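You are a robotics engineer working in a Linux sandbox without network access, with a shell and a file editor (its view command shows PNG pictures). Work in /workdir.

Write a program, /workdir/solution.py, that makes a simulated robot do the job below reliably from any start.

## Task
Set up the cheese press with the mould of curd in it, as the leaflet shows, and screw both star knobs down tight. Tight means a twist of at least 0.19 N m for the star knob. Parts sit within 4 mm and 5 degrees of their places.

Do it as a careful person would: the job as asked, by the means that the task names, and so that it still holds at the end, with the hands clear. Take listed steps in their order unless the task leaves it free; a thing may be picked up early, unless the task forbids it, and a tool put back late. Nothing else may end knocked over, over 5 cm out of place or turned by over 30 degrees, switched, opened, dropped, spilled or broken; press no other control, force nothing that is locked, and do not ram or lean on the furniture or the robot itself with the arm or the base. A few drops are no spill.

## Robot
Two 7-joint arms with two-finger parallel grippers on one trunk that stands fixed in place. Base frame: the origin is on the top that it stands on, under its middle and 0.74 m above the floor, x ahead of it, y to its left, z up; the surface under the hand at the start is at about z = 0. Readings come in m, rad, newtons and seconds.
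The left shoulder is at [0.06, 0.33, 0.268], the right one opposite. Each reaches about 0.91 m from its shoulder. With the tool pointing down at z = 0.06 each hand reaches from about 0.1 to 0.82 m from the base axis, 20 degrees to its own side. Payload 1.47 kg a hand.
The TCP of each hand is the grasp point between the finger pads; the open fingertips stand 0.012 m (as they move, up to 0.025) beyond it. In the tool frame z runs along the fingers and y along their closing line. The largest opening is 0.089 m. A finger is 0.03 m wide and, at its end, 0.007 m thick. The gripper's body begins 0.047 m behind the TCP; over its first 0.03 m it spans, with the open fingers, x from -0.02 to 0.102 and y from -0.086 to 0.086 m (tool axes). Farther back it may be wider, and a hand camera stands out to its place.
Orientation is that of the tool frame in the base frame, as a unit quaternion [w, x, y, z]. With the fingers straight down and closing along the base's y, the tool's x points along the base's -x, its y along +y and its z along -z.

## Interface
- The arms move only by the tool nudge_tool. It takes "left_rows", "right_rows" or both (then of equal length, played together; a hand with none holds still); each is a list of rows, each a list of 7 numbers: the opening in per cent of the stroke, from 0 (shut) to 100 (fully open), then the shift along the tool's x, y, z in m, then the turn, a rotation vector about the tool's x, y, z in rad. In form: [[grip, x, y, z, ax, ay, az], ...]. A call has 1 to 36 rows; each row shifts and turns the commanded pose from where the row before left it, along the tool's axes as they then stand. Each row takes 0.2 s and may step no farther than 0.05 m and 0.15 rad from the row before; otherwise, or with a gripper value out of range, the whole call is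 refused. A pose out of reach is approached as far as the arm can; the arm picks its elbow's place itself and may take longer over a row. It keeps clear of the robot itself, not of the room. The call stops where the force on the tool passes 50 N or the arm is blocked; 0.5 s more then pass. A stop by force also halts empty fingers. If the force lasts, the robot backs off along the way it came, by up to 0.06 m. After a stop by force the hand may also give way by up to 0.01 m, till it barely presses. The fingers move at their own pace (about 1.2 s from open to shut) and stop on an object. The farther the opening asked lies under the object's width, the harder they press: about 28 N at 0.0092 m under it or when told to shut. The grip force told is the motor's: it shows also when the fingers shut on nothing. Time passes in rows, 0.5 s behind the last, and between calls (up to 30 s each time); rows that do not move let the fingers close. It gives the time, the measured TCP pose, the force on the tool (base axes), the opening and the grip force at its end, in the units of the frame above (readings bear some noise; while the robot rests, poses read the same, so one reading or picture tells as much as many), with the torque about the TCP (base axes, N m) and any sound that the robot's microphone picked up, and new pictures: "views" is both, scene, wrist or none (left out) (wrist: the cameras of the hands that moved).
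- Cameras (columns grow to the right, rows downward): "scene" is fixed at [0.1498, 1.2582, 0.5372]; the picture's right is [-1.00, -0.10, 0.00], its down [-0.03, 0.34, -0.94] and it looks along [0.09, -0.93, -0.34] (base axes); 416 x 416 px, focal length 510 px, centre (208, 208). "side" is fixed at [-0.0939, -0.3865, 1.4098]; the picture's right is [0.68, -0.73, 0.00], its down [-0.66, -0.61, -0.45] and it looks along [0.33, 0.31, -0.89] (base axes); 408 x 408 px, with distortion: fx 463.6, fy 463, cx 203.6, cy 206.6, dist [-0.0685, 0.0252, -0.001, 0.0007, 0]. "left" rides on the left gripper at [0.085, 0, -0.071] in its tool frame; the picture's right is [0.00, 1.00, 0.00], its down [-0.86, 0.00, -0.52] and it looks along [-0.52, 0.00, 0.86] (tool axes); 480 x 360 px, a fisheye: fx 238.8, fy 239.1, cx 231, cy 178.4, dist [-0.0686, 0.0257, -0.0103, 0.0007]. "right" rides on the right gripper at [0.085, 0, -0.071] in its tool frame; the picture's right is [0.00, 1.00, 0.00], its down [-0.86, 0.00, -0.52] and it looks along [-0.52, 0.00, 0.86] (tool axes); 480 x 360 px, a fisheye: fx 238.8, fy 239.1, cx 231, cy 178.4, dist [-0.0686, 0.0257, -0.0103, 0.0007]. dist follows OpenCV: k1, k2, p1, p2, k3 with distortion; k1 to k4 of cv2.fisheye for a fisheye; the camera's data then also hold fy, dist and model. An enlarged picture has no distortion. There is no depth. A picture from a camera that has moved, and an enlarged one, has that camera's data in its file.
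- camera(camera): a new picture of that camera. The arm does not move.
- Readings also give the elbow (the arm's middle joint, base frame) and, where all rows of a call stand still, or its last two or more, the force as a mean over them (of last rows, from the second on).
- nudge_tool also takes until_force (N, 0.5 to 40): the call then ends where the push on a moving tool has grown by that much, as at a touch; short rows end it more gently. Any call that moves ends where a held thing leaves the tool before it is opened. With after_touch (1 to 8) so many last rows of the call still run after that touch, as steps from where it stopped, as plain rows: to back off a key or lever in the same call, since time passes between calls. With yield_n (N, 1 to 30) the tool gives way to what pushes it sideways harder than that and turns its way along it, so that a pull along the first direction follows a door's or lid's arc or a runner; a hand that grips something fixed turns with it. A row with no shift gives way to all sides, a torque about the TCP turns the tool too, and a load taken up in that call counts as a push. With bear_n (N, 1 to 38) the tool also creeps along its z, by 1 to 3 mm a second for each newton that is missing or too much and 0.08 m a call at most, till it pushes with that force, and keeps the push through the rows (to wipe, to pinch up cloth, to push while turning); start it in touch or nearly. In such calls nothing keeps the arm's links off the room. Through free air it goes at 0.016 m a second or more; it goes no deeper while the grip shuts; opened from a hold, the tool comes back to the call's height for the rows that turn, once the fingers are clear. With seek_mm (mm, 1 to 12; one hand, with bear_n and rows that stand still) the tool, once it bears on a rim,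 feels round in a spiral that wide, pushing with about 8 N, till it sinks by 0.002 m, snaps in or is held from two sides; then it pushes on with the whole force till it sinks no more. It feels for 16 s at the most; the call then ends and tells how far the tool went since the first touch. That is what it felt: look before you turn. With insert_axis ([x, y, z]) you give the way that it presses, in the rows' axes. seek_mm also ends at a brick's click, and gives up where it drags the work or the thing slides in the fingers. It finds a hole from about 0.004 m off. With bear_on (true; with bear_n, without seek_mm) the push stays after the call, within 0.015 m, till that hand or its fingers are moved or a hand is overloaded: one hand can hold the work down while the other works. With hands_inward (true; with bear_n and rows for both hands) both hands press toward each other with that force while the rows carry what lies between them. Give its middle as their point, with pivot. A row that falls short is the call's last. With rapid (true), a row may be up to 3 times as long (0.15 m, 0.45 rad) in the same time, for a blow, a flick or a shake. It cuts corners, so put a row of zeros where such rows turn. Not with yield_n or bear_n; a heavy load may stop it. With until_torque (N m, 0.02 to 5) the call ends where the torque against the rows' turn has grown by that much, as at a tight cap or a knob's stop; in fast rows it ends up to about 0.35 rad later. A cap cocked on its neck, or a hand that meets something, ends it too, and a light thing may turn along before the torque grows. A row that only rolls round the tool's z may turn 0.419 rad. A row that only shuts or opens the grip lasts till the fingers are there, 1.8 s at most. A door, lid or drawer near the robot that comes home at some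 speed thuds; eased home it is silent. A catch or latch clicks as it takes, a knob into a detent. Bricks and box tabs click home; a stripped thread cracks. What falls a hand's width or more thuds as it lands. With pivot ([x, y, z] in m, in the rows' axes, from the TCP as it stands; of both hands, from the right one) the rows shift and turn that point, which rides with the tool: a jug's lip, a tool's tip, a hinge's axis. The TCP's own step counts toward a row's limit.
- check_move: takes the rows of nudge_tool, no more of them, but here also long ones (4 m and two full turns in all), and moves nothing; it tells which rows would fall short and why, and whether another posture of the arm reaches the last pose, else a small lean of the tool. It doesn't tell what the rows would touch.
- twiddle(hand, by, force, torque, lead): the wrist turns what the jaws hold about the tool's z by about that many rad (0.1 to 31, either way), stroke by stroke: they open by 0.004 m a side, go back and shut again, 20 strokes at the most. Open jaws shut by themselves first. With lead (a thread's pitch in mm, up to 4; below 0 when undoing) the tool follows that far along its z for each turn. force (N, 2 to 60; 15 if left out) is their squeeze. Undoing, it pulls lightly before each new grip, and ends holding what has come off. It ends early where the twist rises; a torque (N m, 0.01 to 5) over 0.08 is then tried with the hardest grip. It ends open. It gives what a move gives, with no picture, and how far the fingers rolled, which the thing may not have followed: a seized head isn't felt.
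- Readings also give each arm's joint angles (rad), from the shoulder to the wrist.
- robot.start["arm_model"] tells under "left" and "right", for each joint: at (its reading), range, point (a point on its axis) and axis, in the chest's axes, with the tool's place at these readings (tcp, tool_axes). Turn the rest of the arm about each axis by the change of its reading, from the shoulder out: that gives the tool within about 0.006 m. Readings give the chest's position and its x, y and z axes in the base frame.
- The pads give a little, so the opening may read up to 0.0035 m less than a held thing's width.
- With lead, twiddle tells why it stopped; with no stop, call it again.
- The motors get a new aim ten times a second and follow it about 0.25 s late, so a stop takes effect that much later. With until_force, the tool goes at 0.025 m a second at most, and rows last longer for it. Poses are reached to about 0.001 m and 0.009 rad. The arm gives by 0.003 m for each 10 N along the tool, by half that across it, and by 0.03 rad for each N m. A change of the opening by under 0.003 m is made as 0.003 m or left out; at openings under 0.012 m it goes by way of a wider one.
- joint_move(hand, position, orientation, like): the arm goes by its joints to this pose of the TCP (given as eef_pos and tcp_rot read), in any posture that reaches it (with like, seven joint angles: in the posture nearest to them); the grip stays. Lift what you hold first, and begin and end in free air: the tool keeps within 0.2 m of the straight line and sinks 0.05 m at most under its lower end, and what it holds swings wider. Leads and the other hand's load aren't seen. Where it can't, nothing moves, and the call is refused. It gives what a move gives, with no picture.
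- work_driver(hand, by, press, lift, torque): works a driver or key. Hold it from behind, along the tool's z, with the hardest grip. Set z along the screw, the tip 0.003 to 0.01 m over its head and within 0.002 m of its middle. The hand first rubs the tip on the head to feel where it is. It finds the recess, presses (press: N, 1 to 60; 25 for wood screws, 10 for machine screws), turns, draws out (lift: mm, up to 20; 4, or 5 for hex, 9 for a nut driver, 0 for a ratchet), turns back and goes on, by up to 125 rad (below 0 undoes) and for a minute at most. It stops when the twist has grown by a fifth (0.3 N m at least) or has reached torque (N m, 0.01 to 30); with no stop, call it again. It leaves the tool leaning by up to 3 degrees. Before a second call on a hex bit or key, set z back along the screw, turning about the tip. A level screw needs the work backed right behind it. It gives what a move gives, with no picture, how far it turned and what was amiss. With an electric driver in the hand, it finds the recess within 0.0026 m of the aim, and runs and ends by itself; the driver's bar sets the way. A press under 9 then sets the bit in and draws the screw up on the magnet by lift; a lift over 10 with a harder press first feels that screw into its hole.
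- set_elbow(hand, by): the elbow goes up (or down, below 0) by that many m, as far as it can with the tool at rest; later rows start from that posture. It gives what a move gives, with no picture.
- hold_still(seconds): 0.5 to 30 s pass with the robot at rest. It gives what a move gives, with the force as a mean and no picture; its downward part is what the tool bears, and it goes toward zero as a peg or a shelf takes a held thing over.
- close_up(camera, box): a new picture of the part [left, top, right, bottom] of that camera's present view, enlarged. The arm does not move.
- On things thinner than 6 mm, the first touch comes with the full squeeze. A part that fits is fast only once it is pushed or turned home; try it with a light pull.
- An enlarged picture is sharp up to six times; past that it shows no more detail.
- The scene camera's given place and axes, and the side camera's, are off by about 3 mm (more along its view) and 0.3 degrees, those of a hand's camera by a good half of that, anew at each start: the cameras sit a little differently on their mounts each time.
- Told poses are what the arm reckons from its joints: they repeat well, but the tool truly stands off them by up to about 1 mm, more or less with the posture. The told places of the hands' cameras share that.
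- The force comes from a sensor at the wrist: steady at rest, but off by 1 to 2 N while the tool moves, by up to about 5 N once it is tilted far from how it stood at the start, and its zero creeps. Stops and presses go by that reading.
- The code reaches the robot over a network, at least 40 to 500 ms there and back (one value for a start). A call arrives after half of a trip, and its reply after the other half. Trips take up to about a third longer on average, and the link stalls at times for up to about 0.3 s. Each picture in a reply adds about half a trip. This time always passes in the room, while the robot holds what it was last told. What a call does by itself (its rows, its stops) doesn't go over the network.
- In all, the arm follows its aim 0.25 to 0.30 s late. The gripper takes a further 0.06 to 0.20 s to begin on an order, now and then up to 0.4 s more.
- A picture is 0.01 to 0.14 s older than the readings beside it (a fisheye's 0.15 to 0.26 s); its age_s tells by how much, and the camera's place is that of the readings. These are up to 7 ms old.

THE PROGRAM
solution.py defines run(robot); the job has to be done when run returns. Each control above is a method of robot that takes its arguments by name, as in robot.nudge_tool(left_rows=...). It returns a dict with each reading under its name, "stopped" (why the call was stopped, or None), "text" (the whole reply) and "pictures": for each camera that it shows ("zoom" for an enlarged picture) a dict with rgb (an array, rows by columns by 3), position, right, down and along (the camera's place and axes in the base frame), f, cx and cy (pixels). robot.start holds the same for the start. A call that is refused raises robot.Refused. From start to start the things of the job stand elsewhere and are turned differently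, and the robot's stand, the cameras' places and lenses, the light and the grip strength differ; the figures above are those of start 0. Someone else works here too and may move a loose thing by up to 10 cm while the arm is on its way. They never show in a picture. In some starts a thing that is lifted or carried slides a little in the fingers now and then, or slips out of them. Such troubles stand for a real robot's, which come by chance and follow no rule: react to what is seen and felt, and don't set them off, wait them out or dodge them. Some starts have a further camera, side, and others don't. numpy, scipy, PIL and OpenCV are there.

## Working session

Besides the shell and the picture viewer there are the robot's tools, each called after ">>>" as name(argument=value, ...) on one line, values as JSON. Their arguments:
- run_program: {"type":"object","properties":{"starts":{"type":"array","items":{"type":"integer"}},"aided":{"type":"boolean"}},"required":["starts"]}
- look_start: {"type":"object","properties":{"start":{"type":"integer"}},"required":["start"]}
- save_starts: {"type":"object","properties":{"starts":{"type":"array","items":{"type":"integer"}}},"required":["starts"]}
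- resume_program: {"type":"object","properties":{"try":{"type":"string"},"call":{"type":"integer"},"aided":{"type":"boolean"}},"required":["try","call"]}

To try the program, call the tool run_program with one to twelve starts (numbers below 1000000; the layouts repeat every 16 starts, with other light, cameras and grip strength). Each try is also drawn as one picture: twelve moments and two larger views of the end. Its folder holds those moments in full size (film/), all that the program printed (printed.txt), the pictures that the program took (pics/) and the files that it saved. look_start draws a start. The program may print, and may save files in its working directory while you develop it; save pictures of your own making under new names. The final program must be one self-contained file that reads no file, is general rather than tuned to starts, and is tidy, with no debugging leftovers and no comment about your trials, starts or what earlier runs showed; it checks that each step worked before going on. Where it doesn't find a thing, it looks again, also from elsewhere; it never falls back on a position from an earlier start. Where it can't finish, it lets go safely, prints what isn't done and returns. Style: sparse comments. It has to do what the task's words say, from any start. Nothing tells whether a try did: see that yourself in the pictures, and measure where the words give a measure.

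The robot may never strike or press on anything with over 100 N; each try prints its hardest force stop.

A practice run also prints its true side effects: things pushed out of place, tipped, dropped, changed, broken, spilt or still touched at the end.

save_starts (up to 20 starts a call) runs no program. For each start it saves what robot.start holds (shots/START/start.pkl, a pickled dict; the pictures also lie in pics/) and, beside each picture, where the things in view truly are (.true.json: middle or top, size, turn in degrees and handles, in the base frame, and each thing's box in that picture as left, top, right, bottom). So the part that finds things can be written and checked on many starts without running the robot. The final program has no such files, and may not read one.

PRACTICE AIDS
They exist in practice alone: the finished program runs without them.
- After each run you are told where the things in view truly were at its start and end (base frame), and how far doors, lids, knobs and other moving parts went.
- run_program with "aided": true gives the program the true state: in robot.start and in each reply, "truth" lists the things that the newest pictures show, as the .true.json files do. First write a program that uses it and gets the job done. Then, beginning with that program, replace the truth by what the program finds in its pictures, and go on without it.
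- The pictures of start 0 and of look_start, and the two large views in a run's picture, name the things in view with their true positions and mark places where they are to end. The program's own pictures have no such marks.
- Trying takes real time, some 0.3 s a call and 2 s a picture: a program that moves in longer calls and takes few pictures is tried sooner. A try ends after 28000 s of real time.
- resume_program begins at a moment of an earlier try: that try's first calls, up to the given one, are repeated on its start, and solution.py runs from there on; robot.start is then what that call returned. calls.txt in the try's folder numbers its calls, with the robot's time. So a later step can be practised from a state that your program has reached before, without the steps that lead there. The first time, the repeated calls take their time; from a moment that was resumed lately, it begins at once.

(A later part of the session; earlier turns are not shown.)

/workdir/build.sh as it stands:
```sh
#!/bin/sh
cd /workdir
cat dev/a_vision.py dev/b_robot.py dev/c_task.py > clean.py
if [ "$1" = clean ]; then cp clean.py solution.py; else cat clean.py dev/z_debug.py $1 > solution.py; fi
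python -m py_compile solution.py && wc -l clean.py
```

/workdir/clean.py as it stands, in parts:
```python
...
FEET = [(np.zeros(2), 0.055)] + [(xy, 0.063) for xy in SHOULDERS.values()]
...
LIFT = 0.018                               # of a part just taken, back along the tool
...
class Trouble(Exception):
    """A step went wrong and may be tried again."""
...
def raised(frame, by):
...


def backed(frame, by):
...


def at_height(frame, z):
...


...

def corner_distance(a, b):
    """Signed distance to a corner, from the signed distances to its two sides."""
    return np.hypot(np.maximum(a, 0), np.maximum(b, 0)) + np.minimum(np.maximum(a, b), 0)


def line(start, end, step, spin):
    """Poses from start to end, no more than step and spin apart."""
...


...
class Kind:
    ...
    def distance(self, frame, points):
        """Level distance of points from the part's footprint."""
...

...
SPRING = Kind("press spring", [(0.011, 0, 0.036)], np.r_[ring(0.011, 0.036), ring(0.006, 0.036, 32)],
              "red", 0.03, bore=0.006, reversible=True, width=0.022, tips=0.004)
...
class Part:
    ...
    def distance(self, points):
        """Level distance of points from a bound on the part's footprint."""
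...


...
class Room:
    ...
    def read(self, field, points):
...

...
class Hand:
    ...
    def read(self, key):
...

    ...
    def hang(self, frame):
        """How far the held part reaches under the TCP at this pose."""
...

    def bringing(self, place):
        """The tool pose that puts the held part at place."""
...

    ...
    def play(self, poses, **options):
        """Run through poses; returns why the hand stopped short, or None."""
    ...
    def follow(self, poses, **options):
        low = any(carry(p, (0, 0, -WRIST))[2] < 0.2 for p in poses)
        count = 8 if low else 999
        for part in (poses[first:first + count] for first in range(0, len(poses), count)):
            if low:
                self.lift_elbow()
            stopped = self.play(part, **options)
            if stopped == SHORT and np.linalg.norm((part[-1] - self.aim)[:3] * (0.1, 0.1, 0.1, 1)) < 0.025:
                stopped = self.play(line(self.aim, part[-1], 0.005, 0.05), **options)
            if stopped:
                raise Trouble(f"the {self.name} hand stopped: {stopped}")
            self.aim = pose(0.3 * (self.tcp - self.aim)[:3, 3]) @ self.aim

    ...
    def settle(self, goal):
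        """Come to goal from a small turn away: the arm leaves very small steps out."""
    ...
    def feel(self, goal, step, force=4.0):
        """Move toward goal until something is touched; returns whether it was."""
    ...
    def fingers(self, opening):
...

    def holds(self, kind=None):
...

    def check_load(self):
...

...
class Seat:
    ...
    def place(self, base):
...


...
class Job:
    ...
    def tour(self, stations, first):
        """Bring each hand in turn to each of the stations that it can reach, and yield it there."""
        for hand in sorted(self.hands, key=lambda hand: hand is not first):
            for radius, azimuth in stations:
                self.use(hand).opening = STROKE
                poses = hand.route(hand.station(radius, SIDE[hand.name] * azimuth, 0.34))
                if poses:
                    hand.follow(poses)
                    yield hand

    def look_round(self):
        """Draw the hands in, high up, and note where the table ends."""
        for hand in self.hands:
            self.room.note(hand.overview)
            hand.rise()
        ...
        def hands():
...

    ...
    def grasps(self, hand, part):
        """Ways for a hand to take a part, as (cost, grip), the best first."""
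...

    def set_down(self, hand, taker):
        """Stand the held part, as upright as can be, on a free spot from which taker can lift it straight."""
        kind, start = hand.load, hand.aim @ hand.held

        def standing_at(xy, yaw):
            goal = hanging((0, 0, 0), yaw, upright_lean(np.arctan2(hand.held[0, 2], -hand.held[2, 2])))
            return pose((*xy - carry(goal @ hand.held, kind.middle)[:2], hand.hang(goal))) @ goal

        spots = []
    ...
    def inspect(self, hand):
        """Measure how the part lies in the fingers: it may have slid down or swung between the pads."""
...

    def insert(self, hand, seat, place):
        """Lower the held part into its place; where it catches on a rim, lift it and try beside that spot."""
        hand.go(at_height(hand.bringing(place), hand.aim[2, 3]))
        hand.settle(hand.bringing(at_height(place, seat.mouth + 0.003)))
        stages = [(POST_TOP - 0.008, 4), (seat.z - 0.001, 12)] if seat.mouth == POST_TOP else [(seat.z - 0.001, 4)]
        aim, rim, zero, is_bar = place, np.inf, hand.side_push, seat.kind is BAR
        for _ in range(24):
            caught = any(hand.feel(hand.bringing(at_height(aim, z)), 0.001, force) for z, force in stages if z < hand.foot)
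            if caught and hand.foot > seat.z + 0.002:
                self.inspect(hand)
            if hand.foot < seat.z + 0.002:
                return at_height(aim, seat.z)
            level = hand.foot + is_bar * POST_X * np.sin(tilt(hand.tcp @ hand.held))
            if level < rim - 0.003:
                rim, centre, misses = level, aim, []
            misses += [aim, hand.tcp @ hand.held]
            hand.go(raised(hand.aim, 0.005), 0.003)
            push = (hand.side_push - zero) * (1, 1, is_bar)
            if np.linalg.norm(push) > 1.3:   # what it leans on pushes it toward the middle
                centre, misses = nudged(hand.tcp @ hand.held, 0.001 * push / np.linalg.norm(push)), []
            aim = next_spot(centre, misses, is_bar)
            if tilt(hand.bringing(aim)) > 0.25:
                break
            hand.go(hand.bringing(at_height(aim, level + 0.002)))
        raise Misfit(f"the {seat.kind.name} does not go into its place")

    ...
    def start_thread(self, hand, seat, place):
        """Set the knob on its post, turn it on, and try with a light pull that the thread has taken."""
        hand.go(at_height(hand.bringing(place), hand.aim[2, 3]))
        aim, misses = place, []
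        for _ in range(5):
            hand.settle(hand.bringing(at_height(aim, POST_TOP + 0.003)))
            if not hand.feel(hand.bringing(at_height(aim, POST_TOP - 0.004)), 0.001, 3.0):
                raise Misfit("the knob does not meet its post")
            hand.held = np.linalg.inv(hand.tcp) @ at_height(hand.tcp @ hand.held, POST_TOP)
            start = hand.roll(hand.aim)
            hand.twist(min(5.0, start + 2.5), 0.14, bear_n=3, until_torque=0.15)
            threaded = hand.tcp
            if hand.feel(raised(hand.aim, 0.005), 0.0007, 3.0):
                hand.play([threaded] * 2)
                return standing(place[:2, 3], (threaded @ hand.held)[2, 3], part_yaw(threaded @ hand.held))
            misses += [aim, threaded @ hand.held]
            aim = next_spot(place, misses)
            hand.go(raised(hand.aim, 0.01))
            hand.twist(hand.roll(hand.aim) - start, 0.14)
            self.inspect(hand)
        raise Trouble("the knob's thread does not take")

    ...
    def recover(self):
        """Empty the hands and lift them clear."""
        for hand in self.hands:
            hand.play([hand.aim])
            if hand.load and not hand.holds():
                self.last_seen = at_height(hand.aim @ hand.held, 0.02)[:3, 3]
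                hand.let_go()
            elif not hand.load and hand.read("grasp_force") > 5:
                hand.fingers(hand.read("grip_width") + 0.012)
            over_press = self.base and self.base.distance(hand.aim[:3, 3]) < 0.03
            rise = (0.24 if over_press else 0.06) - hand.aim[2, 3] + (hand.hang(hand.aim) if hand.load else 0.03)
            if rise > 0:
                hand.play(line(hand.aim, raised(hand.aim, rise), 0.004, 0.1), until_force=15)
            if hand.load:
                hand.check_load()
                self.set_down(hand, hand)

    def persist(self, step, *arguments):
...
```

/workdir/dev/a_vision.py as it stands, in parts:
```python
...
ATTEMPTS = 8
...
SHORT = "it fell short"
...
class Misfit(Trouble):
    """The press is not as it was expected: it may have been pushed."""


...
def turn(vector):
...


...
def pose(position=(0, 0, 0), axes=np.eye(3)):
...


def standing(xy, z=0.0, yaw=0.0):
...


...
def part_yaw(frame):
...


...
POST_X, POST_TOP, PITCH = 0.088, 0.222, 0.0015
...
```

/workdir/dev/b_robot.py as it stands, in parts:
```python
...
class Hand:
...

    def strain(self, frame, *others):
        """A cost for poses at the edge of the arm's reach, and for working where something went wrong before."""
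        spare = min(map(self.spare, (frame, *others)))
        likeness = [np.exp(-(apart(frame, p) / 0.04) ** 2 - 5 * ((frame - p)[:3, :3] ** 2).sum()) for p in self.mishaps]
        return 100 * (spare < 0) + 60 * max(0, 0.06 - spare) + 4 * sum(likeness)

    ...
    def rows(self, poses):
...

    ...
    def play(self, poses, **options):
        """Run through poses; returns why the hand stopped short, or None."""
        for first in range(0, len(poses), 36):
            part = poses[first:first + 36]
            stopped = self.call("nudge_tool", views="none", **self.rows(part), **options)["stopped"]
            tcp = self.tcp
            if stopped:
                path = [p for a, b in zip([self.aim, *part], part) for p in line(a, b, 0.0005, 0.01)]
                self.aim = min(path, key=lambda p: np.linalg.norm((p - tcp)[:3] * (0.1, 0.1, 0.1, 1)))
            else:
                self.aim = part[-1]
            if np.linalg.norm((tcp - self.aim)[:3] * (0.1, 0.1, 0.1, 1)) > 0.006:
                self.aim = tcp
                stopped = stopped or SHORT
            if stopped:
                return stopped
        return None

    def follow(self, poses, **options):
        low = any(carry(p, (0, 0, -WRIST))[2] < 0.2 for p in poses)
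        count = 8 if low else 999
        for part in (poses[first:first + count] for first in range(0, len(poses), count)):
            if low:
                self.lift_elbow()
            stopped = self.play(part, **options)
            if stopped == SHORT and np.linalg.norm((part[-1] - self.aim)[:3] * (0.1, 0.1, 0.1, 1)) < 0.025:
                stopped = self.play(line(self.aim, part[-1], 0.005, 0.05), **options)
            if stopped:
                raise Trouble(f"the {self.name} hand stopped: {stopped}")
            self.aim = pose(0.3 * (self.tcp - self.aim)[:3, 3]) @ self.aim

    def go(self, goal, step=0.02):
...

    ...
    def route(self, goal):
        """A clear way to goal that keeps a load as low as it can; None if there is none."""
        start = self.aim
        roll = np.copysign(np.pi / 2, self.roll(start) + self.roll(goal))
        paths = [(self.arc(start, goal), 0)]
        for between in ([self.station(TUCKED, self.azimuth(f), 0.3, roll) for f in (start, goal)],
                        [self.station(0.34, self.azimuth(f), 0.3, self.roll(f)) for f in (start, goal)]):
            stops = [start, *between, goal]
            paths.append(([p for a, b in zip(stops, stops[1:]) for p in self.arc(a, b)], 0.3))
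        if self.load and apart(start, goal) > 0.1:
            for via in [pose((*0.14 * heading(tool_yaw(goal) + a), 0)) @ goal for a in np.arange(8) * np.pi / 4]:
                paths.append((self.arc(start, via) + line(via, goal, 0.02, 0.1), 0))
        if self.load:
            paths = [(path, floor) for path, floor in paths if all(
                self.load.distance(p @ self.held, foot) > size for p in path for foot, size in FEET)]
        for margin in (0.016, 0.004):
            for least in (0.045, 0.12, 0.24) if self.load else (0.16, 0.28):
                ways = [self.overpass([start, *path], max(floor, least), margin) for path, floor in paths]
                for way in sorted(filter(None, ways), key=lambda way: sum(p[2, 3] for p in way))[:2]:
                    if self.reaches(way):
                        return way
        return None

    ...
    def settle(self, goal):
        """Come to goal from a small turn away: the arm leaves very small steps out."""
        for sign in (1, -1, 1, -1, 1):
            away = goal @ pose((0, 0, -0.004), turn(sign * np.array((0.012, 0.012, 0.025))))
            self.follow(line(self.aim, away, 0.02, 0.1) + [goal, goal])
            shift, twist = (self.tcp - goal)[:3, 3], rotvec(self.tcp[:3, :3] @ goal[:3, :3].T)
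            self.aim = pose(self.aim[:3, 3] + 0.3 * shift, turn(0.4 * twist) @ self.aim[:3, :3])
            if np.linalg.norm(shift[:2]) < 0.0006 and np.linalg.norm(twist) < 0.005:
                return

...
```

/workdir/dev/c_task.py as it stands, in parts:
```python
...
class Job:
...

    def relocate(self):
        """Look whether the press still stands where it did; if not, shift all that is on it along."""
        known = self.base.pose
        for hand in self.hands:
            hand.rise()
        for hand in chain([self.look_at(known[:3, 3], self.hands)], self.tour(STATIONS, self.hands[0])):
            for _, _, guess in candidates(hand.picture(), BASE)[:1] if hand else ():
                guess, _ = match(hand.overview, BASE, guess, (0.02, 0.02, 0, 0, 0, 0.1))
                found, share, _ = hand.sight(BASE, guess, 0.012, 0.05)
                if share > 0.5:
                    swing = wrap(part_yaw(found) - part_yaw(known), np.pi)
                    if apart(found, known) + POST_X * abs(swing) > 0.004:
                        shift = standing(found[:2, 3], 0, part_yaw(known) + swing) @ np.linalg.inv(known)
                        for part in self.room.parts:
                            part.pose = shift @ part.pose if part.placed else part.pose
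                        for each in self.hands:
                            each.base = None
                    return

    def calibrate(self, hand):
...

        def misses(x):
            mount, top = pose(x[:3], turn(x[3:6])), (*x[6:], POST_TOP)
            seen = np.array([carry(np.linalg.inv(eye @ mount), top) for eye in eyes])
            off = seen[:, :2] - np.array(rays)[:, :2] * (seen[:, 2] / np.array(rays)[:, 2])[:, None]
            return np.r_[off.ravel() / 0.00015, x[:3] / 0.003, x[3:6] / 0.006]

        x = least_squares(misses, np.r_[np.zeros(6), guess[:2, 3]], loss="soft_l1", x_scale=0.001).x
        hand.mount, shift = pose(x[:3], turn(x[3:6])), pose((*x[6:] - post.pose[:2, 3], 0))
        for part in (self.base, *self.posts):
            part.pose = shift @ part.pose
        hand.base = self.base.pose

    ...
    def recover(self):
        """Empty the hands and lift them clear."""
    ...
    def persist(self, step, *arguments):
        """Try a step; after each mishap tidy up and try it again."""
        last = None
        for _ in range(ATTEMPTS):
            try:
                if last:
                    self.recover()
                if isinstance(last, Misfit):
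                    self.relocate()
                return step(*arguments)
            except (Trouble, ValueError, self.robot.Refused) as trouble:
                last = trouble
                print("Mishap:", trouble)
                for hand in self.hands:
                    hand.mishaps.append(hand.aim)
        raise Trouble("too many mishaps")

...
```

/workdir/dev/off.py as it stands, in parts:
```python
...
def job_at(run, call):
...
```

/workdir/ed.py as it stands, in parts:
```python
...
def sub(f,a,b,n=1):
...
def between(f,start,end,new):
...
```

```bash
cd /workdir && cat > dev/n1.py <<'E'
exec(open('/workdir/dev/off.py').read())
class Stop(Exception): pass
for call in (243, 270, 293, 343, 368, 390, 410):
    out = []
    for i in range(3):
        j = job_at('053_start148', call); h = j.hands[1]
        part = j.room.parts[-1]
        way = j.grasps(h, part)[i][1]
        j.room.parts.remove(part)
        h.load, h.held, h.opening = SPRING, np.linalg.inv(way), 0.01
        h.aim = backed(part.pose @ way, LIFT)
        def stop(*a, **k): raise Stop("routed")
        def no(*a, **k): raise Stop("NO ROOM")
        h.follow, h.put_down = stop, no
        try: j.set_down(h, h)
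        except (Stop, Trouble) as e: out.append(str(e))
    print(call, out, "foot distance as filtered:", round(float(SPRING.distance(h.aim @ h.held, FEET[0][0])), 3), "true:", round(float(Part(SPRING, h.aim @ h.held).distance(FEET[0][0])), 3))
E
python dev/n1.py 2>&1 | cut -c1-220; cat dev/geo.py | head -5; grep -n "\.distance(" dev/*_*.py | grep -v v0 | cut -c1-190
```

```text
243 ['NO ROOM', 'NO ROOM', 'NO ROOM'] foot distance as filtered: 0.015 true: 0.355
270 ['NO ROOM', 'NO ROOM', 'NO ROOM'] foot distance as filtered: 0.017 true: 0.357
293 ['NO ROOM', 'NO ROOM', 'routed'] foot distance as filtered: 0.028 true: 0.373
343 ['NO ROOM', 'NO ROOM', 'NO ROOM'] foot distance as filtered: 0.005 true: 0.284
368 ['NO ROOM', 'NO ROOM', 'NO ROOM'] foot distance as filtered: 0.004 true: 0.284
390 ['NO ROOM', 'NO ROOM', 'NO ROOM'] foot distance as filtered: -0.0 true: 0.291
410 ['NO ROOM', 'NO ROOM', 'NO ROOM'] foot distance as filtered: -0.004 true: 0.293
import sys, glob, json, pickle, re
src=open('/workdir/clean.py').read()
exec(src)
from PIL import Image
np.set_printoptions(precision=3,suppress=True,linewidth=200)
dev/a_vision.py:446:        distance = kind.distance(standing((0, 0), 0, yaw), stencil)
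dev/a_vision.py:455:        best[kind.distance(found[-1][2], points) < kind.radius + kind.half[1]] = 0
dev/b_robot.py:22:        return self.kind.distance(flat, points) - self.kind.height / 2 * np.sin(tilt(self.pose))
dev/b_robot.py:53:            self.bare |= part.distance(self.points) < 0.03
dev/b_robot.py:82:        for level, top in walls + [(part.distance(balls), part.heights.max()) for part in self.parts]:
dev/b_robot.py:89:        return off_the_feet(xy, radius) and all(part.distance(xy) > radius for part in self.parts)
dev/b_robot.py:96:                level, hollow = part.distance(self.points) + part.kind.radius, part.kind.hollow or (-9, 0)
dev/b_robot.py:309:                self.load.distance(p @ self.held, foot) > size for p in path for foot, size in FEET)]
dev/c_task.py:205:            odds *= part.distance(middles) > 0.004
dev/c_task.py:508:            return crowding + strain + 0.3 * abs(hand.roll(goal) - start) - 10 * self.base.distance(looks[0][:3, 3])
dev/c_task.py:679:            over_press = self.base and self.base.distance(hand.aim[:3, 3]) < 0.03
dev/t_det2.py:8:        if any(kk.distance(pp,p[:,3])<0.01 for kk,pp in done): continue
```

```bash
cd /workdir && python - <<'E'
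from ed import *
sub('b','''            paths = [(path, floor) for path, floor in paths if all(
                self.load.distance(p @ self.held, foot) > size for p in path for foot, size in FEET)]
''','''            paths = [(path, floor) for path, floor in paths
                     if min(map(self.foot_room, path)) > min(0, self.foot_room(start) - 0.002)]
''')
sub('b','''    def strain(self, frame, *others):''','''    def foot_room(self, frame):
        """Level gap between the load and the robot's feet."""
        load = Part(self.load, frame @ self.held)
        return min(load.distance(xy) - size for xy, size in FEET)

    def strain(self, frame, *others):''')
between('b','''            stopped = self.call("nudge_tool", views="none", **self.rows(part), **options)["stopped"]''','''    def follow(self''','''            reply = self.call("nudge_tool", views="none", **self.rows(part), **options)
            stopped, stretched, tcp = reply["stopped"], "out of reach" in reply["text"], self.tcp
            if stopped:
                path = [p for a, b in zip([self.aim, *part], part) for p in line(a, b, 0.0005, 0.01)]
                self.aim = min(path, key=lambda p: gap(p, tcp))
            else:
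                self.aim = part[-1]
            short = gap(self.aim, tcp) > 0.006
            if short and not stopped and not stretched:   # held back by something: take the push off
                self.call("nudge_tool", views="none", **self.rows(line(self.aim, tcp, 0.02, 0.1)))
            if short or stretched:
                self.aim = tcp
            if stopped or short:
                return stopped or SHORT
        return None

''')
sub('b','''np.linalg.norm((part[-1] - self.aim)[:3] * (0.1, 0.1, 0.1, 1)) < 0.025''','''gap(part[-1], self.aim) < 0.025''')
sub('a','''def corner_distance(a, b):''','''def gap(a, b):
    """Distance between two poses, in which a turn counts at an arm of 0.1 m."""
    return np.linalg.norm((a - b)[:3] * (0.1, 0.1, 0.1, 1))


def corner_distance(a, b):''')
sub('b','''            self.follow(line(self.aim, away, 0.02, 0.1) + [goal, goal])''','''            self.follow(line(self.aim, away, 0.02, 0.1) + [goal, goal], until_force=6)''')
E
cat ed.py; grep -n "def play" -A24 dev/b_robot.py; grep -n "0.1, 0.1, 0.1" dev/[abc]_*.py | grep -v v0
```

```text
import sys
def sub(f,a,b,n=1):
    p='/workdir/dev/'+{'a':'a_vision.py','b':'b_robot.py','c':'c_task.py','z':'z_debug.py'}.get(f,f)
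    s=open(p).read()
    assert s.count(a)>=1, ('missing',a[:60])
    assert n==0 or s.count(a)==n, ('count',s.count(a),a[:60])
    open(p,'w').write(s.replace(a,b))
def between(f,start,end,new):
    p='/workdir/dev/'+{'a':'a_vision.py','b':'b_robot.py','c':'c_task.py','z':'z_debug.py'}.get(f,f)
    s=open(p).read(); i=s.index(start); j=s.index(end,i+1) if end else len(s)
    open(p,'w').write(s[:i]+new+s[j:])
239:    def play(self, poses, **options):
240-        """Run through poses; returns why the hand stopped short, or None."""
241-        for first in range(0, len(poses), 36):
242-            part = poses[first:first + 36]
243-            reply = self.call("nudge_tool", views="none", **self.rows(part), **options)
244-            stopped, stretched, tcp = reply["stopped"], "out of reach" in reply["text"], self.tcp
245-            if stopped:
246-                path = [p for a, b in zip([self.aim, *part], part) for p in line(a, b, 0.0005, 0.01)]
247-                self.aim = min(path, key=lambda p: gap(p, tcp))
248-            else:
249-                self.aim = part[-1]
250-            short = gap(self.aim, tcp) > 0.006
251-            if short and not stopped and not stretched:   # held back by something: take the push off
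252-                self.call("nudge_tool", views="none", **self.rows(line(self.aim, tcp, 0.02, 0.1)))
253-            if short or stretched:
254-                self.aim = tcp
255-            if stopped or short:
256-                return stopped or SHORT
257-        return None
258-
259-    def follow(self, poses, **options):
260-        low = any(carry(p, (0, 0, -WRIST))[2] < 0.2 for p in poses)
261-        count = 8 if low else 999
262-        for part in (poses[first:first + count] for first in range(0, len(poses), count)):
263-            if low:
dev/a_vision.py:119:    return np.linalg.norm((a - b)[:3] * (0.1, 0.1, 0.1, 1))
```

```bash
cd /workdir && python - <<'E'
from ed import *
between('b','''            reply = self.call("nudge_tool", views="none", **self.rows(part), **options)''','''    def follow(self''','''            stopped = self.call("nudge_tool", views="none", **self.rows(part), **options)["stopped"]
            tcp = self.tcp
            if stopped:
                path = [p for a, b in zip([self.aim, *part], part) for p in line(a, b, 0.0005, 0.01)]
                self.aim = min(path, key=lambda p: gap(p, tcp))
            else:
                self.aim = part[-1]
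            if gap(self.aim, tcp) > 0.006:
                if not stopped and np.linalg.norm(self.read("wrist_force")) > 12:
                    self.call("nudge_tool", views="none", **self.rows(line(self.aim, backed(tcp, 0.001), 0.02, 0.1)))
                    stopped = "something is in its way"
                self.aim = self.tcp
                stopped = stopped or SHORT
            if stopped:
                return stopped
        return None

''')

# set_down: come down the last stretch by feel; guard the way after a mishap
sub('c','''    def set_down(self, hand, taker):''','''    def set_down(self, hand, taker, **guard):''')
sub('c','''        hand.follow(poses)
        if (goal @ hand.held)[2, 2] > 0.8:
            self.inspect(hand)
        goal = standing_at(xy, yaw)
        hand.settle(raised(goal, 0.008))
        hand.feel(raised(goal, -0.006), 0.001, 3.0)
''','''        hand.follow(poses, **guard)
        if (goal @ hand.held)[2, 2] > 0.8:
            self.inspect(hand)
        goal = standing_at(xy, yaw)
        hand.settle(raised(goal, 0.025))
        if not hand.feel(raised(goal, 0.006), 0.003, 3.0):
            hand.feel(raised(goal, -0.006), 0.001, 3.0)
''')
sub('c','''    def insert(self, hand, seat, place):
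        """Lower the held part into its place; where it catches on a rim, lift it and try beside that spot."""
        hand.go(at_height(hand.bringing(place), hand.aim[2, 3]))
        hand.settle(hand.bringing(at_height(place, seat.mouth + 0.003)))
''','''    def poise(self, hand, place, mouth):
        """Hold the part still just over the mouth of its place. If it touches sooner, it has slid in the fingers."""
        for _ in range(3):
            try:
                hand.follow(line(hand.aim, at_height(hand.bringing(place), hand.aim[2, 3]), 0.02, 0.1), until_force=6)
                return hand.settle(hand.bringing(at_height(place, mouth + 0.003)))
            except Trouble:
                hand.check_load()
                hand.go(raised(hand.aim, 0.012), 0.004)
                self.inspect(hand)
        raise Trouble(f"the {hand.load.name} meets something over its place")

    def insert(self, hand, seat, place):
        """Lower the held part into its place; where it catches on a rim, lift it and try beside that spot."""
        self.poise(hand, place, seat.mouth)
''')
sub('c','''        hand.go(at_height(hand.bringing(place), hand.aim[2, 3]))
        aim, misses = place, []
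        for _ in range(5):
            hand.settle(hand.bringing(at_height(aim, POST_TOP + 0.003)))
''','''        aim, misses = place, []
        for _ in range(5):
            self.poise(hand, aim, POST_TOP)
''')
sub('c','''            rise = (0.24 if over_press else 0.06) - hand.aim[2, 3] + (hand.hang(hand.aim) if hand.load else 0.03)
            if rise > 0:
                hand.play(line(hand.aim, raised(hand.aim, rise), 0.004, 0.1), until_force=15)
            if hand.load:
                hand.check_load()
                self.set_down(hand, hand)
''','''            rise = (0.26 if over_press else 0.06) - hand.aim[2, 3] + (hand.hang(hand.aim) if hand.load else 0.02)
            if rise > 0:
                hand.play(line(hand.aim, raised(hand.aim, rise), 0.004, 0.1), until_force=15)
            if hand.load:
                hand.check_load()
                self.set_down(hand, hand, until_force=8)
''')
E
grep -n "Misfit" dev/*_*.py | grep -v v0 | cut -c1-160
```

```text
dev/a_vision.py:42:class Misfit(Trouble):
dev/c_task.py:307:            raise Misfit("the post is not seen from enough sides")
dev/c_task.py:517:                    raise Misfit("the post is not seen in its place")
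dev/c_task.py:563:        raise Misfit(f"the {seat.kind.name} does not go into its place")
dev/c_task.py:604:                raise Misfit(f"the {kind.name} is not seen in its place")
dev/c_task.py:616:                raise Misfit("the knob does not meet its post")
dev/c_task.py:643:            raise Misfit("the knob is not seen on its post")
dev/c_task.py:705:                if isinstance(last, Misfit):
```

```bash
cd /workdir && python - <<'E'
from ed import *
between('c','''        last = None
        for _ in range(ATTEMPTS):''','''                print("Mishap:"''','''        pushed = False
        for attempt in range(ATTEMPTS):
            try:
                if attempt:
                    self.recover()
                if pushed and self.base:
                    self.relocate()
                    pushed = False
                return step(*arguments)
            except (Trouble, ValueError, self.robot.Refused) as trouble:
                pushed |= isinstance(trouble, Misfit)
''')
sub('b','''                raise Trouble(f"the {self.name} hand stopped: {stopped}")''','''                harmless = stopped == SHORT or self.load and not self.holds()
                raise (Trouble if harmless else Misfit)(f"the {self.name} hand stopped: {stopped}")''')
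sub('a','''"""The press is not as it was expected: it may have been pushed."""''','''"""A trouble in which the press may have been pushed."""''')
sub('c','''        raise Trouble(f"the {hand.load.name} meets something over its place")''','''        raise Misfit(f"the {hand.load.name} meets something over its place")''')
sub('c','''        for part in (self.base, *self.posts):
            part.pose = shift @ part.pose
        hand.base = self.base.pose''','''        self.shift_press(shift)
        hand.base = self.base.pose''')
sub('c','''        hand.mount, shift = pose(x[:3], turn(x[3:6])), pose((*x[6:] - post.pose[:2, 3], 0))
        self.shift_press(shift)
        hand.base = self.base.pose''','''        self.shift_press(pose((*x[6:] - post.pose[:2, 3], 0)))
        hand.mount, hand.base = pose(x[:3], turn(x[3:6])), self.base.pose''')
sub('c','''                        shift = standing(found[:2, 3], 0, part_yaw(known) + swing) @ np.linalg.inv(known)
                        for part in self.room.parts:
                            part.pose = shift @ part.pose if part.placed else part.pose
''','''                        self.shift_press(standing(found[:2, 3], 0, part_yaw(known) + swing) @ np.linalg.inv(known))
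''')
sub('c','''    def relocate(self):''','''    def shift_press(self, shift):
        for part in self.room.parts:
            if part.placed:
                part.pose = shift @ part.pose

    def relocate(self):''')
E
./build.sh; grep -n "def recover" -A42 dev/c_task.py; sed -n 250,531p dev/a_vision.py
```

```text
1755 clean.py
682:    def recover(self):
683-        """Empty the hands and lift them clear."""
684-        for hand in self.hands:
685-            hand.play([hand.aim])
686-            if hand.load and not hand.holds():
687-                self.last_seen = at_height(hand.aim @ hand.held, 0.02)[:3, 3]
688-                hand.let_go()
689-            elif not hand.load and hand.read("grasp_force") > 5:
690-                hand.fingers(hand.read("grip_width") + 0.012)
691-            over_press = self.base and self.base.distance(hand.aim[:3, 3]) < 0.03
692-            rise = (0.26 if over_press else 0.06) - hand.aim[2, 3] + (hand.hang(hand.aim) if hand.load else 0.02)
693-            if rise > 0:
694-                hand.play(line(hand.aim, raised(hand.aim, rise), 0.004, 0.1), until_force=15)
695-            if hand.load:
696-                hand.check_load()
697-                self.set_down(hand, hand, until_force=8)
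698-
699-    def persist(self, step, *arguments):
700-        """Try a step; after each mishap tidy up and try it again."""
701-        pushed = False
702-        for attempt in range(ATTEMPTS):
703-            try:
704-                if attempt:
705-                    self.recover()
706-                if pushed and self.base:
707-                    self.relocate()
708-                    pushed = False
709-                return step(*arguments)
710-            except (Trouble, ValueError, self.robot.Refused) as trouble:
711-                pushed |= isinstance(trouble, Misfit)
712-                print("Mishap:", trouble)
713-                for hand in self.hands:
714-                    hand.mishaps.append(hand.aim)
715-        raise Trouble("too many mishaps")
716-
717-    def complete(self, seat):
718-        if seat.kind is BAR and BAR not in self.missing():
719-            self.centre(seat.on.part)
720-        hand = None if seat.part else self.fetch(seat)
721-        if hand:
722-            self.fit(hand, seat)
723-        if not seat.done:
724-            self.screw(hand or self.return_to(seat.part), seat)
    "table": [((-9, 0.25), (-9, 0.14), (-9, 0.7))],
    "wood": [((0.78, 1.4), (0.3, 0.56), (-0.05, 9))],
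    "steel": [((0.28, 0.78), (0.12, 0.42), (-0.5, 9))],
    "cream": [((0.45, 0.9), (0.1, 0.36), (0.15, 9))],
    "brown": [((0.52, 1.5), (0.27, 0.78), (-1.0, 0.15))],
    "red": [((0.75, 9), (0.68, 9), (-9, 9))],
    "brass": [((0.8, 9), (0.15, 0.75), (-9, 9)), ((0.35, 9), (0.1, 0.75), (0.55, 9))],
    "black": [((0.25, 0.8), (0.1, 0.42), (-9, 0.15))],
}


# ---------------------------------------------------------------- vision

def remap(image, pixels):
    flat = pixels.reshape(-1, 2).astype(np.float32)
    block = np.pad(flat, ((0, -len(flat) % 1024), (0, 0))).reshape(-1, 1024, 2)
    values = cv2.remap(image, block, None, cv2.INTER_LINEAR, borderMode=cv2.BORDER_CONSTANT)
    return values.reshape(len(block) * 1024, -1)[:len(flat)].reshape(*pixels.shape[:-1], -1)


def grid(low, high, cell, z=0.0):
    x, y = np.meshgrid(*(np.arange(a, b, cell) for a, b in zip(low, high)))
    return np.dstack([x, y, 0 * x + z])


def camera_pose(picture):
    return pose(picture["position"], turn(rotvec(np.array([picture["right"], picture["down"], picture["along"]]).T)))


class View:
    """A picture of a hand's camera; mount corrects the camera's told pose."""

    def __init__(self, picture, told, mount):
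        self.picture, self.told, self.frame = picture, told, told @ mount
        self.rgb = np.asarray(picture["rgb"], np.float32)
        self.eye = self.frame[:3, 3]

    def local(self, points):
        return (points - self.eye) @ self.frame[:3, :3]

    def pixels(self, points):
        pic, p = self.picture, self.local(points)
        if pic.get("model") == "fisheye":
            r = np.hypot(p[..., 0], p[..., 1]) + 1e-9
            a = np.arctan2(r, p[..., 2])
            scale = a * np.polyval([*pic["dist"][::-1], 1], a * a) / r
        else:
            scale = 1 / np.maximum(p[..., 2], 1e-6)
        return p[..., :2] * scale[..., None] * (pic["f"], pic.get("fy", pic["f"])) + (pic["cx"], pic["cy"])

    def inside(self, pixels, margin=2):
        return ((pixels > margin) & (pixels < np.array(self.rgb.shape[1::-1]) - 1 - margin)).all(-1)

    def shows(self, points):
        """Whether points are in the picture and not behind the open gripper."""
        x, y, z = np.moveaxis(self.local(points), -1, 0)
        free = (y < 0.13 * z) | ((y < 0.55 * z) & (np.abs(x) < 0.3 * z))
        return free & (np.hypot(x, y) < 1.4 * z) & self.inside(self.pixels(points))

    @cached_property
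    def colours(self):
        logs = np.log(cv2.GaussianBlur(self.rgb, (0, 0), 0.7) + 4)
        return np.dstack([logs[..., 0] - logs[..., 2], logs[..., 0] - logs[..., 1],
                          np.log(np.exp(logs).mean(2))])

    @cached_property
    def table_colour(self):
        points = grid((0.0, -0.6), (0.7, 0.7), 0.005)
        seen = remap(self.colours, self.pixels(points[self.shows(points)]))
        bluest = np.percentile(seen[:, 0], 15)
        return np.median(seen[seen[:, 0] < bluest + 0.1], axis=0)

    def painted(self, points, paint):
        colours = remap(self.colours, self.pixels(points)) - self.table_colour
        return np.max([np.clip(0.5 + np.minimum(colours - box[:, 0], box[:, 1] - colours) / 0.1, 0, 1).min(-1)
                       for box in np.array(PAINTS[paint])], axis=0)

    def gradients(self, sigma):
        smooth = cv2.GaussianBlur(self.rgb, (0, 0), sigma)
        return [cv2.Sobel(smooth, cv2.CV_32F, *order, scale=sigma / 8) for order in ((1, 0), (0, 1))]

    @cached_property
    def slopes(self):
        return self.gradients(1.0)

    @cached_property
    def grain(self):
        gx, gy = self.slopes
        return np.sqrt(4 * np.median((gx * gx + gy * gy).sum(2)) + 2.0)

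    def edge_field(self, sigma=1.0):
        """Edge direction as a doubled angle; unit length on clear edges."""
        gx, gy = self.gradients(sigma)
        xx, yy, xy = (gx * gx).sum(2), (gy * gy).sum(2), (gx * gy).sum(2)
        return np.dstack([xx - yy, 2 * xy]) / (xx + yy + np.float32(self.grain ** 2))[..., None]

    def normals(self, points, tangents):
        along = self.pixels(points + 1e-4 * tangents) - self.pixels(points)
        return along[..., ::-1] * (1, -1) / (np.linalg.norm(along, axis=-1, keepdims=True) + 1e-12)

    def edge_offsets(self, pixels, normals, window):
        """Distance along each normal to the best edge within window, and that edge's weight."""
        steps = np.arange(-window, window + 0.1, 0.5)
        line = pixels[:, None] + steps[:, None] * normals[:, None]
        gx, gy = (remap(slope, line) for slope in self.slopes)
        strength = np.linalg.norm(gx * normals[:, None, :1] + gy * normals[:, None, 1:], axis=2)
        before, here, after = strength[:, :-2], strength[:, 1:-1], strength[:, 2:]
        merit = here * (here >= before) * (here > after) * np.exp(-(steps[1:-1] / window) ** 2)
        best = np.arange(len(pixels)), merit.argmax(1)
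        bend = np.minimum(before[best] - 2 * here[best] + after[best], -1e-6)
        offsets = steps[1:-1][best[1]] + np.clip(0.25 * (before[best] - after[best]) / bend, -0.5, 0.5)
        weights = merit[best] ** 2 / (merit[best] ** 2 + 4 * self.grain ** 2)
        return offsets, weights * self.inside(pixels, window)


def support(field, pixels, normals):
    """How well an edge field bears out edges with these normals, from -1 to 1."""
    edges, x, y = remap(field, pixels), normals[..., 0], normals[..., 1]
    return edges[..., 0] * (x * x - y * y) + edges[..., 1] * 2 * x * y


def match(view, kind, guess, spans, tool=None):
    """Fit a part's edges to a picture.

    spans: how far guess may be off along and about the base's axes, or those of the tool that holds it.
    Returns the pose and the share of the edges that the picture bears out.
    """
    spans = np.array(spans, float)
    outline = kind.outline(carry(np.linalg.inv(guess), view.eye))
    axes, pivot = (np.eye(3), carry(guess, UP * kind.height)) if tool is None else (tool[:3, :3], carry(tool, UP * 0.018))
    arms, tangents = carry(guess, outline[:, :3]) - pivot, outline[:, 3:] @ guess[:3, :3].T

    def moved(x):
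        return (pivot + x[..., :3] @ axes.T)[..., None, :] + arms @ np.swapaxes(turn(x[..., 3:] @ axes.T), -1, -2)

    def normals_at(x):
        return view.normals(moved(x), tangents @ turn(axes @ x[3:]).T)

    lever = np.r_[1, 1, 1, [np.linalg.norm(np.cross(arms, axis), axis=1).max() for axis in axes.T]]
    per_metre = view.picture["f"] / view.local(pivot)[2]
    cell = max(0.0004, 1.5 / per_metre)
    while np.prod(2 * np.round(spans * lever / cell) + 1) > 12000:
        cell *= 1.1
    ticks = [np.arange(-n, n + 1) * cell / arm for n, arm in zip(np.round(spans * lever / cell), lever)]
    field = cv2.GaussianBlur(view.edge_field(), (0, 0), max(0.7, 0.4 * cell * per_metre))
    best, x = -np.inf, None
    for spin in ticks[5]:
        trials = np.stack(np.meshgrid(*ticks[:5], [spin]), -1).reshape(-1, 6)
        scores = support(field, view.pixels(moved(trials)), normals_at(np.r_[np.zeros(5), spin])).mean(1)
        if scores.max() > best:
            best, x = scores.max(), trials[scores.argmax()]

    free = np.flatnonzero(spans)
    for window in np.round(np.geomspace(max(4.0, 1.3 * cell * per_metre), 3.0, 6)):
        pixels, normals = view.pixels(moved(x)), normals_at(x)
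        offsets, weights = view.edge_offsets(pixels, normals, window)
        shifted = view.pixels(moved(x + 1e-6 * np.eye(6)[free]))
        jacobian = ((shifted - pixels) * normals).sum(-1).T / 1e-6
        prior, step = np.diag(9 / spans[free] ** 2), np.zeros(len(free))
        for _ in range(5):
            w = weights / (1 + ((offsets - jacobian @ step) / (window / 4)) ** 2)
            step = np.linalg.solve((jacobian.T * w) @ jacobian + prior, (jacobian.T * w) @ offsets - prior @ x[free])
        x[free] += step

    shown = view.inside(view.pixels(moved(x)))
    borne = support(view.edge_field(), view.pixels(moved(x)), normals_at(x)) > 0.5
    found = pose(pivot + axes @ x[:3], turn(axes @ x[3:])) @ pose(-pivot) @ guess
    return found, (borne & shown).sum() / max(shown.sum(), 0.6 * len(shown))


def match_held(view, kind, tool, held):
    """Fit a part in the fingers, where it may have slid down or swung between the pads."""
    sag, swing, spin = 0.03 * bool(kind.offset[1]), 0.02 if kind is KNOB else 0.15, 0.015 * any(kind.half)
    found, share = match(view, kind, tool @ held, (0.001, 0.001, 0.001, sag, 0.02, spin), tool)
    for drop in np.arange(0, 0.026, 0.005):
        slid, better = match(view, kind, raised(tool @ held, -drop), (0.001, 0.001, 0.003, sag, swing, spin), tool)
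        if better > share + 0.08:
            found, share = slid, better
    return found, share


def lug_bearing(view, dish):
    """Direction of one of the dish's six lugs: theirs are the only radial edges in it."""
    a, r = np.meshgrid(np.radians(np.arange(0, 360, 0.5)), np.linspace(0.05, 0.056, 7))
    band = remap(view.rgb, view.pixels(carry(dish, np.dstack([r * np.cos(a), r * np.sin(a), 0 * a + 0.011]))))
    change = np.linalg.norm(np.roll(band, 2, 1) - np.roll(band, -2, 1), axis=2)
    change = change ** 2 / (change ** 2 + (4 * np.median(change) + 2) ** 2)
    return part_yaw(dish) + np.angle((change * np.exp(6j * a)).sum()) / 6


def candidates(view, kind, cell=0.002):
    """Scored guesses at a part on the table: its paint within its outline, and bare table round it."""
    points = grid(view.eye[:2] - 0.45, view.eye[:2] + 0.45, cell, kind.face)
    shown = view.shows(points)
    table = view.painted(points, "table")
    inner = (shown * (1 - table) * (0.5 + 0.5 * view.painted(points, kind.paint))).astype(np.float32)
    outer = (shown * table).astype(np.float32)
    size = (int((kind.extent + 0.015) / cell) + 0.1) * cell
    stencil = grid((-size, -size), (size + cell / 2, size + cell / 2), cell)
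    best, yaws = np.zeros_like(inner), np.zeros_like(inner)
    for yaw in np.radians(np.arange(0, 180, 3)) if any(kind.half) else [0.0]:
        distance = kind.distance(standing((0, 0), 0, yaw), stencil)
        body, margin = distance < -0.002, (distance > 0.004) & (distance < 0.013)
        score = cv2.filter2D(inner, -1, body / body.sum()) * cv2.filter2D(outer, -1, margin / margin.sum())
        yaws[score > best] = yaw
        best = np.maximum(best, score)
    found = []
    while len(found) < 6 and best.max() > 0.25:
        at = np.unravel_index(best.argmax(), best.shape)
        found.append((best[at], kind, standing(points[at], 0, yaws[at])))
        best[kind.distance(found[-1][2], points) < kind.radius + kind.half[1]] = 0
    return found


def about_middle(kind, axes, shifts):
    """Poses that turn a part about its middle and then shift it."""
    frames = np.tile(np.eye(4), (len(axes), 1, 1))
    frames[:, :3, :3], frames[:, :3, 3] = axes, shifts + kind.middle - axes @ kind.middle
    return frames


def tumbled(kind, places):
    """Random poses of a part with its middle at places; most lie as it can on a table, and no bar stands on end."""
    count = len(places)
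    angles = CHANCE.random((count, 3)) ** (1, 2, 1) * (360, 180, 360)
    resting = CHANCE.random(count) < 0.6
    angles[resting, 1], angles[resting, 2] = CHANCE.choice(kind.rests, resting.sum()), 90
    frames = about_middle(kind, Rotation.from_euler("ZYZ", angles, degrees=True).as_matrix(), places - kind.middle)
    return frames[np.abs(frames[:, 2, 0]) * kind.half[0] < 0.07]


def rested(kind, frame):
    """The pose turned to the nearest tilt at which the part can lie on a flat top."""
    angle, hinge = np.arccos(np.clip(frame[2, 2], -1, 1)), np.cross(frame[2, :3], UP) + (1e-9, 0, 0)
    rests = np.radians(kind.rests + (180,) * kind.reversible)
    change = rests[np.abs(rests - angle).argmin()] - angle
    return frame @ about_middle(kind, turn([change * hinge / np.linalg.norm(hinge)]), 0)[0]


def agreement(view, kind, frames, blur, stride=3):
    """How well a picture shows a part at each of these poses: a merit, and the share of its edges.

    The merit grows with edges that are borne out in all directions, and with its paint inside but not round it.
    """
    sigma = max(1.0, blur * view.picture["f"] / np.linalg.norm(np.median(frames[:, :3, 3], 0) - view.eye))
    field, merits, shares = view.edge_field(sigma), [], []
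    halo = ring(1.15 * np.hypot(kind.extent, kind.height / 2), 0, 8)[:, :3] @ view.frame[:3, :3].T
    for some in np.array_split(frames, 1 + len(frames) // 2000):
        edges, seen = kind.contours(carry(np.linalg.inv(some), view.eye[None])[:, 0], stride)
        points = carry(some, edges[..., :3])
        seen &= view.shows(points)
        normals = view.normals(points, carry(some, edges[..., 3:]) - some[:, None, :3, 3])
        borne = (support(field, view.pixels(points), normals) - 0.2) * seen
        one_sided = np.abs((np.maximum(borne, 0) * (normals @ (1, 1j)) ** 2).mean(1))
        inner = carry(some, 0.6 * kind.rims[::len(kind.rims) // 12, :3] + 0.4 * kind.middle)
        paint = (view.painted(inner, kind.paint) - view.painted(inner, "table")).mean(1)
        paint -= view.painted(carry(some, kind.middle[None]) + halo, kind.paint).mean(1)
        merits.append(borne.mean(1) - 0.6 * one_sided + 0.3 * paint)
        shares.append((borne > 0.3).sum(1) / np.maximum(seen.sum(1), 0.4 * seen.shape[1]))
    return np.concatenate(merits), np.concatenate(shares)


def breed(views, kind, frames, coarse, fine, chains=24, brood=40, level=False):
    """Improve the best of many poses by random steps that grow ever finer; level steps keep height and tilt.

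    Returns the poses and their merits, the best first.
    """
    def merit(poses, blur):
        return np.mean([agreement(view, kind, poses, blur / 2)[0] for view in views], 0)

    frames = frames[np.argsort(-merit(frames, coarse))]
    looks = np.round(np.c_[carry(frames, kind.middle[None])[:, 0] / kind.extent, 1.5 * frames[:, :3, 2]])
    frames = frames[np.sort(np.unique(looks, axis=0, return_index=True)[1])][:chains]
    levers = np.array([np.linalg.norm(np.cross(kind.rims[:, :3] - kind.middle, axis), axis=1).max() for axis in np.eye(3)])
    for blur in np.geomspace(coarse, fine, 14):
        steps = CHANCE.normal(0, 0.7 * blur, (len(frames), brood, 6)) / np.r_[1, 1, 1, levers]
        if level:
            up = frames[:, None, 2, :3]
            rise, swing = (up * (part * up).sum(2, keepdims=True) for part in np.split(steps, 2, 2))
            steps = np.dstack([steps[..., :3] - rise, swing + UP * steps[..., 5:]])
        flat = steps.reshape(-1, 6)
        merits = merit(np.repeat(frames, brood, 0) @ about_middle(kind, turn(flat[:, 3:]), flat[:, :3]), blur)
```

```bash
cd /workdir && python - <<'E'
from ed import *
sub('c','''(hand.hang(hand.aim) if hand.load else 0.02)''','''(hand.hang(hand.aim) if hand.load else 0.03)''')
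E
./build.sh; cat dev/drop1.py; sed -n 5,40p dev/geo.py; nproc; ls runs | tail -45 | tr '\n' ' '
```

```text
1755 clean.py
_KINDS = [KNOB, MOULD, KNOB, SPRING]
def _truth(j, kind):
    for h in j.hands:
        for t in h.readings.get("truth", []) if isinstance(h.readings.get("truth"), list) else []:
            if t.get("name", "").startswith(kind.name): log("TRUTH", h.name, {k: v for k, v in t.items() if k not in ("box", "handles")})
_trace(Job, "hunt", lambda j, r, s: _truth(j, s.kind))
def _exp(self):
    self.persist(self.survey)
    rng = np.random.default_rng(int(abs(self.base.pose[0, 3]) * 1e4))
    for kind in _KINDS:
        seat = next(s for s in self.seats if s.kind is kind)
        log("##### KIND", kind.name)
        def drop():
            hand = self.fetch(seat)
            spots = [xy for xy in grid((0.2, -0.55), (0.5, 0.55), 0.02)[..., :2].reshape(-1, 2) if 0.28 < hand.radius(standing(xy)) < 0.5 and min(h.radius(standing(xy)) for h in self.hands) > 0.27 and self.room.read(self.room.to_leaflet, xy[None])[0] > 0.12]
            xy = max(spots, key=lambda xy: min(p.distance(xy) for p in self.room.parts))
            goals = [hanging((0, 0, 0), hand.azimuth(standing(xy)) + rng.choice([-1, 1]) * rng.uniform(0.5, 2.0), 1.1 if kind is MOULD else 0.8) for _ in range(10)]
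            hand.travel(*[pose((*xy - carry(goal @ hand.held, kind.middle)[:2], hand.hang(goal) + 0.07)) @ goal for goal in goals])
            self.last_seen = np.r_[xy, 0.02]
            hand.fingers(STROKE); hand.load = None
            hand.go(raised(hand.aim, 0.05)); log("DROPPED", xy)
        def again():
            while kind in self.missing(): self.hunt(seat)
            for p in self.room.parts:
                if p.kind is kind and p.upright and any(q.kind is kind and not q.upright for q in self.room.parts): p.placed = True
            hand = self.fetch(seat)
            self.inspect(hand)
            log("### RECOVERED", kind.name)
            for p in self.room.parts: p.placed = p.kind in (BASE, POST)
            self.set_down(hand, hand)
        try:
            self.persist(drop); self.persist(again)
        except Trouble: log("### GAVE UP", kind.name)
Job.run = _exp
ATTEMPTS = 3
np.set_printoptions(precision=3,suppress=True,linewidth=200)
KINDS={k.name:k for k in [*STOCK,POST]}
def load(f):
    d=json.load(open(f[:-4]+'.json')); d={k:(np.array(v) if isinstance(v,list) else v) for k,v in d.items()}
    d['rgb']=np.array(Image.open(f).convert('RGB')); return d
def matches(run):
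    M=pickle.load(open(f'{run}/matches.pkl','rb'))
    Z=dict(zip([int(l.split()[0]) for l in open(f'{run}/calls.txt') if 'close_up' in l],sorted(glob.glob(f'{run}/pics/*zoom.png'),key=lambda f:int(f.split('/')[-1].split('_')[0]))))
    C=sorted({m['call'] for m in M}); Zc=sorted(Z)
    P={c:np.array(json.load(open(f[:-4]+'.json'))['position']) for c,f in Z.items()}
    out={}; i=-1; last=None
    for m in M:
        if m['call']!=last:
            k=next((k for k in range(i+1,len(Zc)) if np.linalg.norm(P[Zc[k]]-m['told'][:3,3])<4e-3),None)
            if k is None: continue
            i=k
        last=m['call']; m['file']=Z[Zc[i]]; out[m['n']]=m
    return out
def view_of(m,mount=None):
    return View(load(m['file']),m['told'],np.linalg.inv(m['told'])@m['frame'] if mount is None else mount)
def fit_edges(views,make,x0,windows=(8,5,4,3,3)):
    x=np.array(x0,float)
    for w in windows:
        obs=[]
        for v in views:
            e=make(x); px=v.pixels(e[:,:3]); n=v.normals(e[:,:3],e[:,3:]); o,wt=v.edge_offsets(px,n,w); obs.append((px+o[:,None]*n,n,wt))
        def res(x):
            e=make(x); return np.concatenate([((v.pixels(e[:,:3])-t)*n).sum(1)*np.sqrt(wt) for v,(t,n,wt) in zip(views,obs)])
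        r=least_squares(res,x,loss='cauchy',f_scale=w/5,x_scale=1e-3,diff_step=None); x=r.x
    return x,np.median(abs(r.fun))
def put(e,f): return np.c_[carry(f,e[:,:3]),e[:,3:]@f[:3,:3].T]
2
040_start124 040_start125 040_start126 040_start128 040_start129 040_start131 040_start143 040_start146 041_start143 042_start146 043_start132 043_start133 043_start134 043_start135 043_start136 043_start137 043_start138 043_start139 043_start140 043_start141 043_start142 043_start159 044_start136 045_start136 046_start133 047_start133 048_start133 049_start133 050_start133 051_start133 052_start133 053_start144 053_start145 053_start147 053_start148 053_start149 053_start150 053_start151 053_start152 053_start153 053_start154 053_start155 053_start156 054_start155 055_start148 
```

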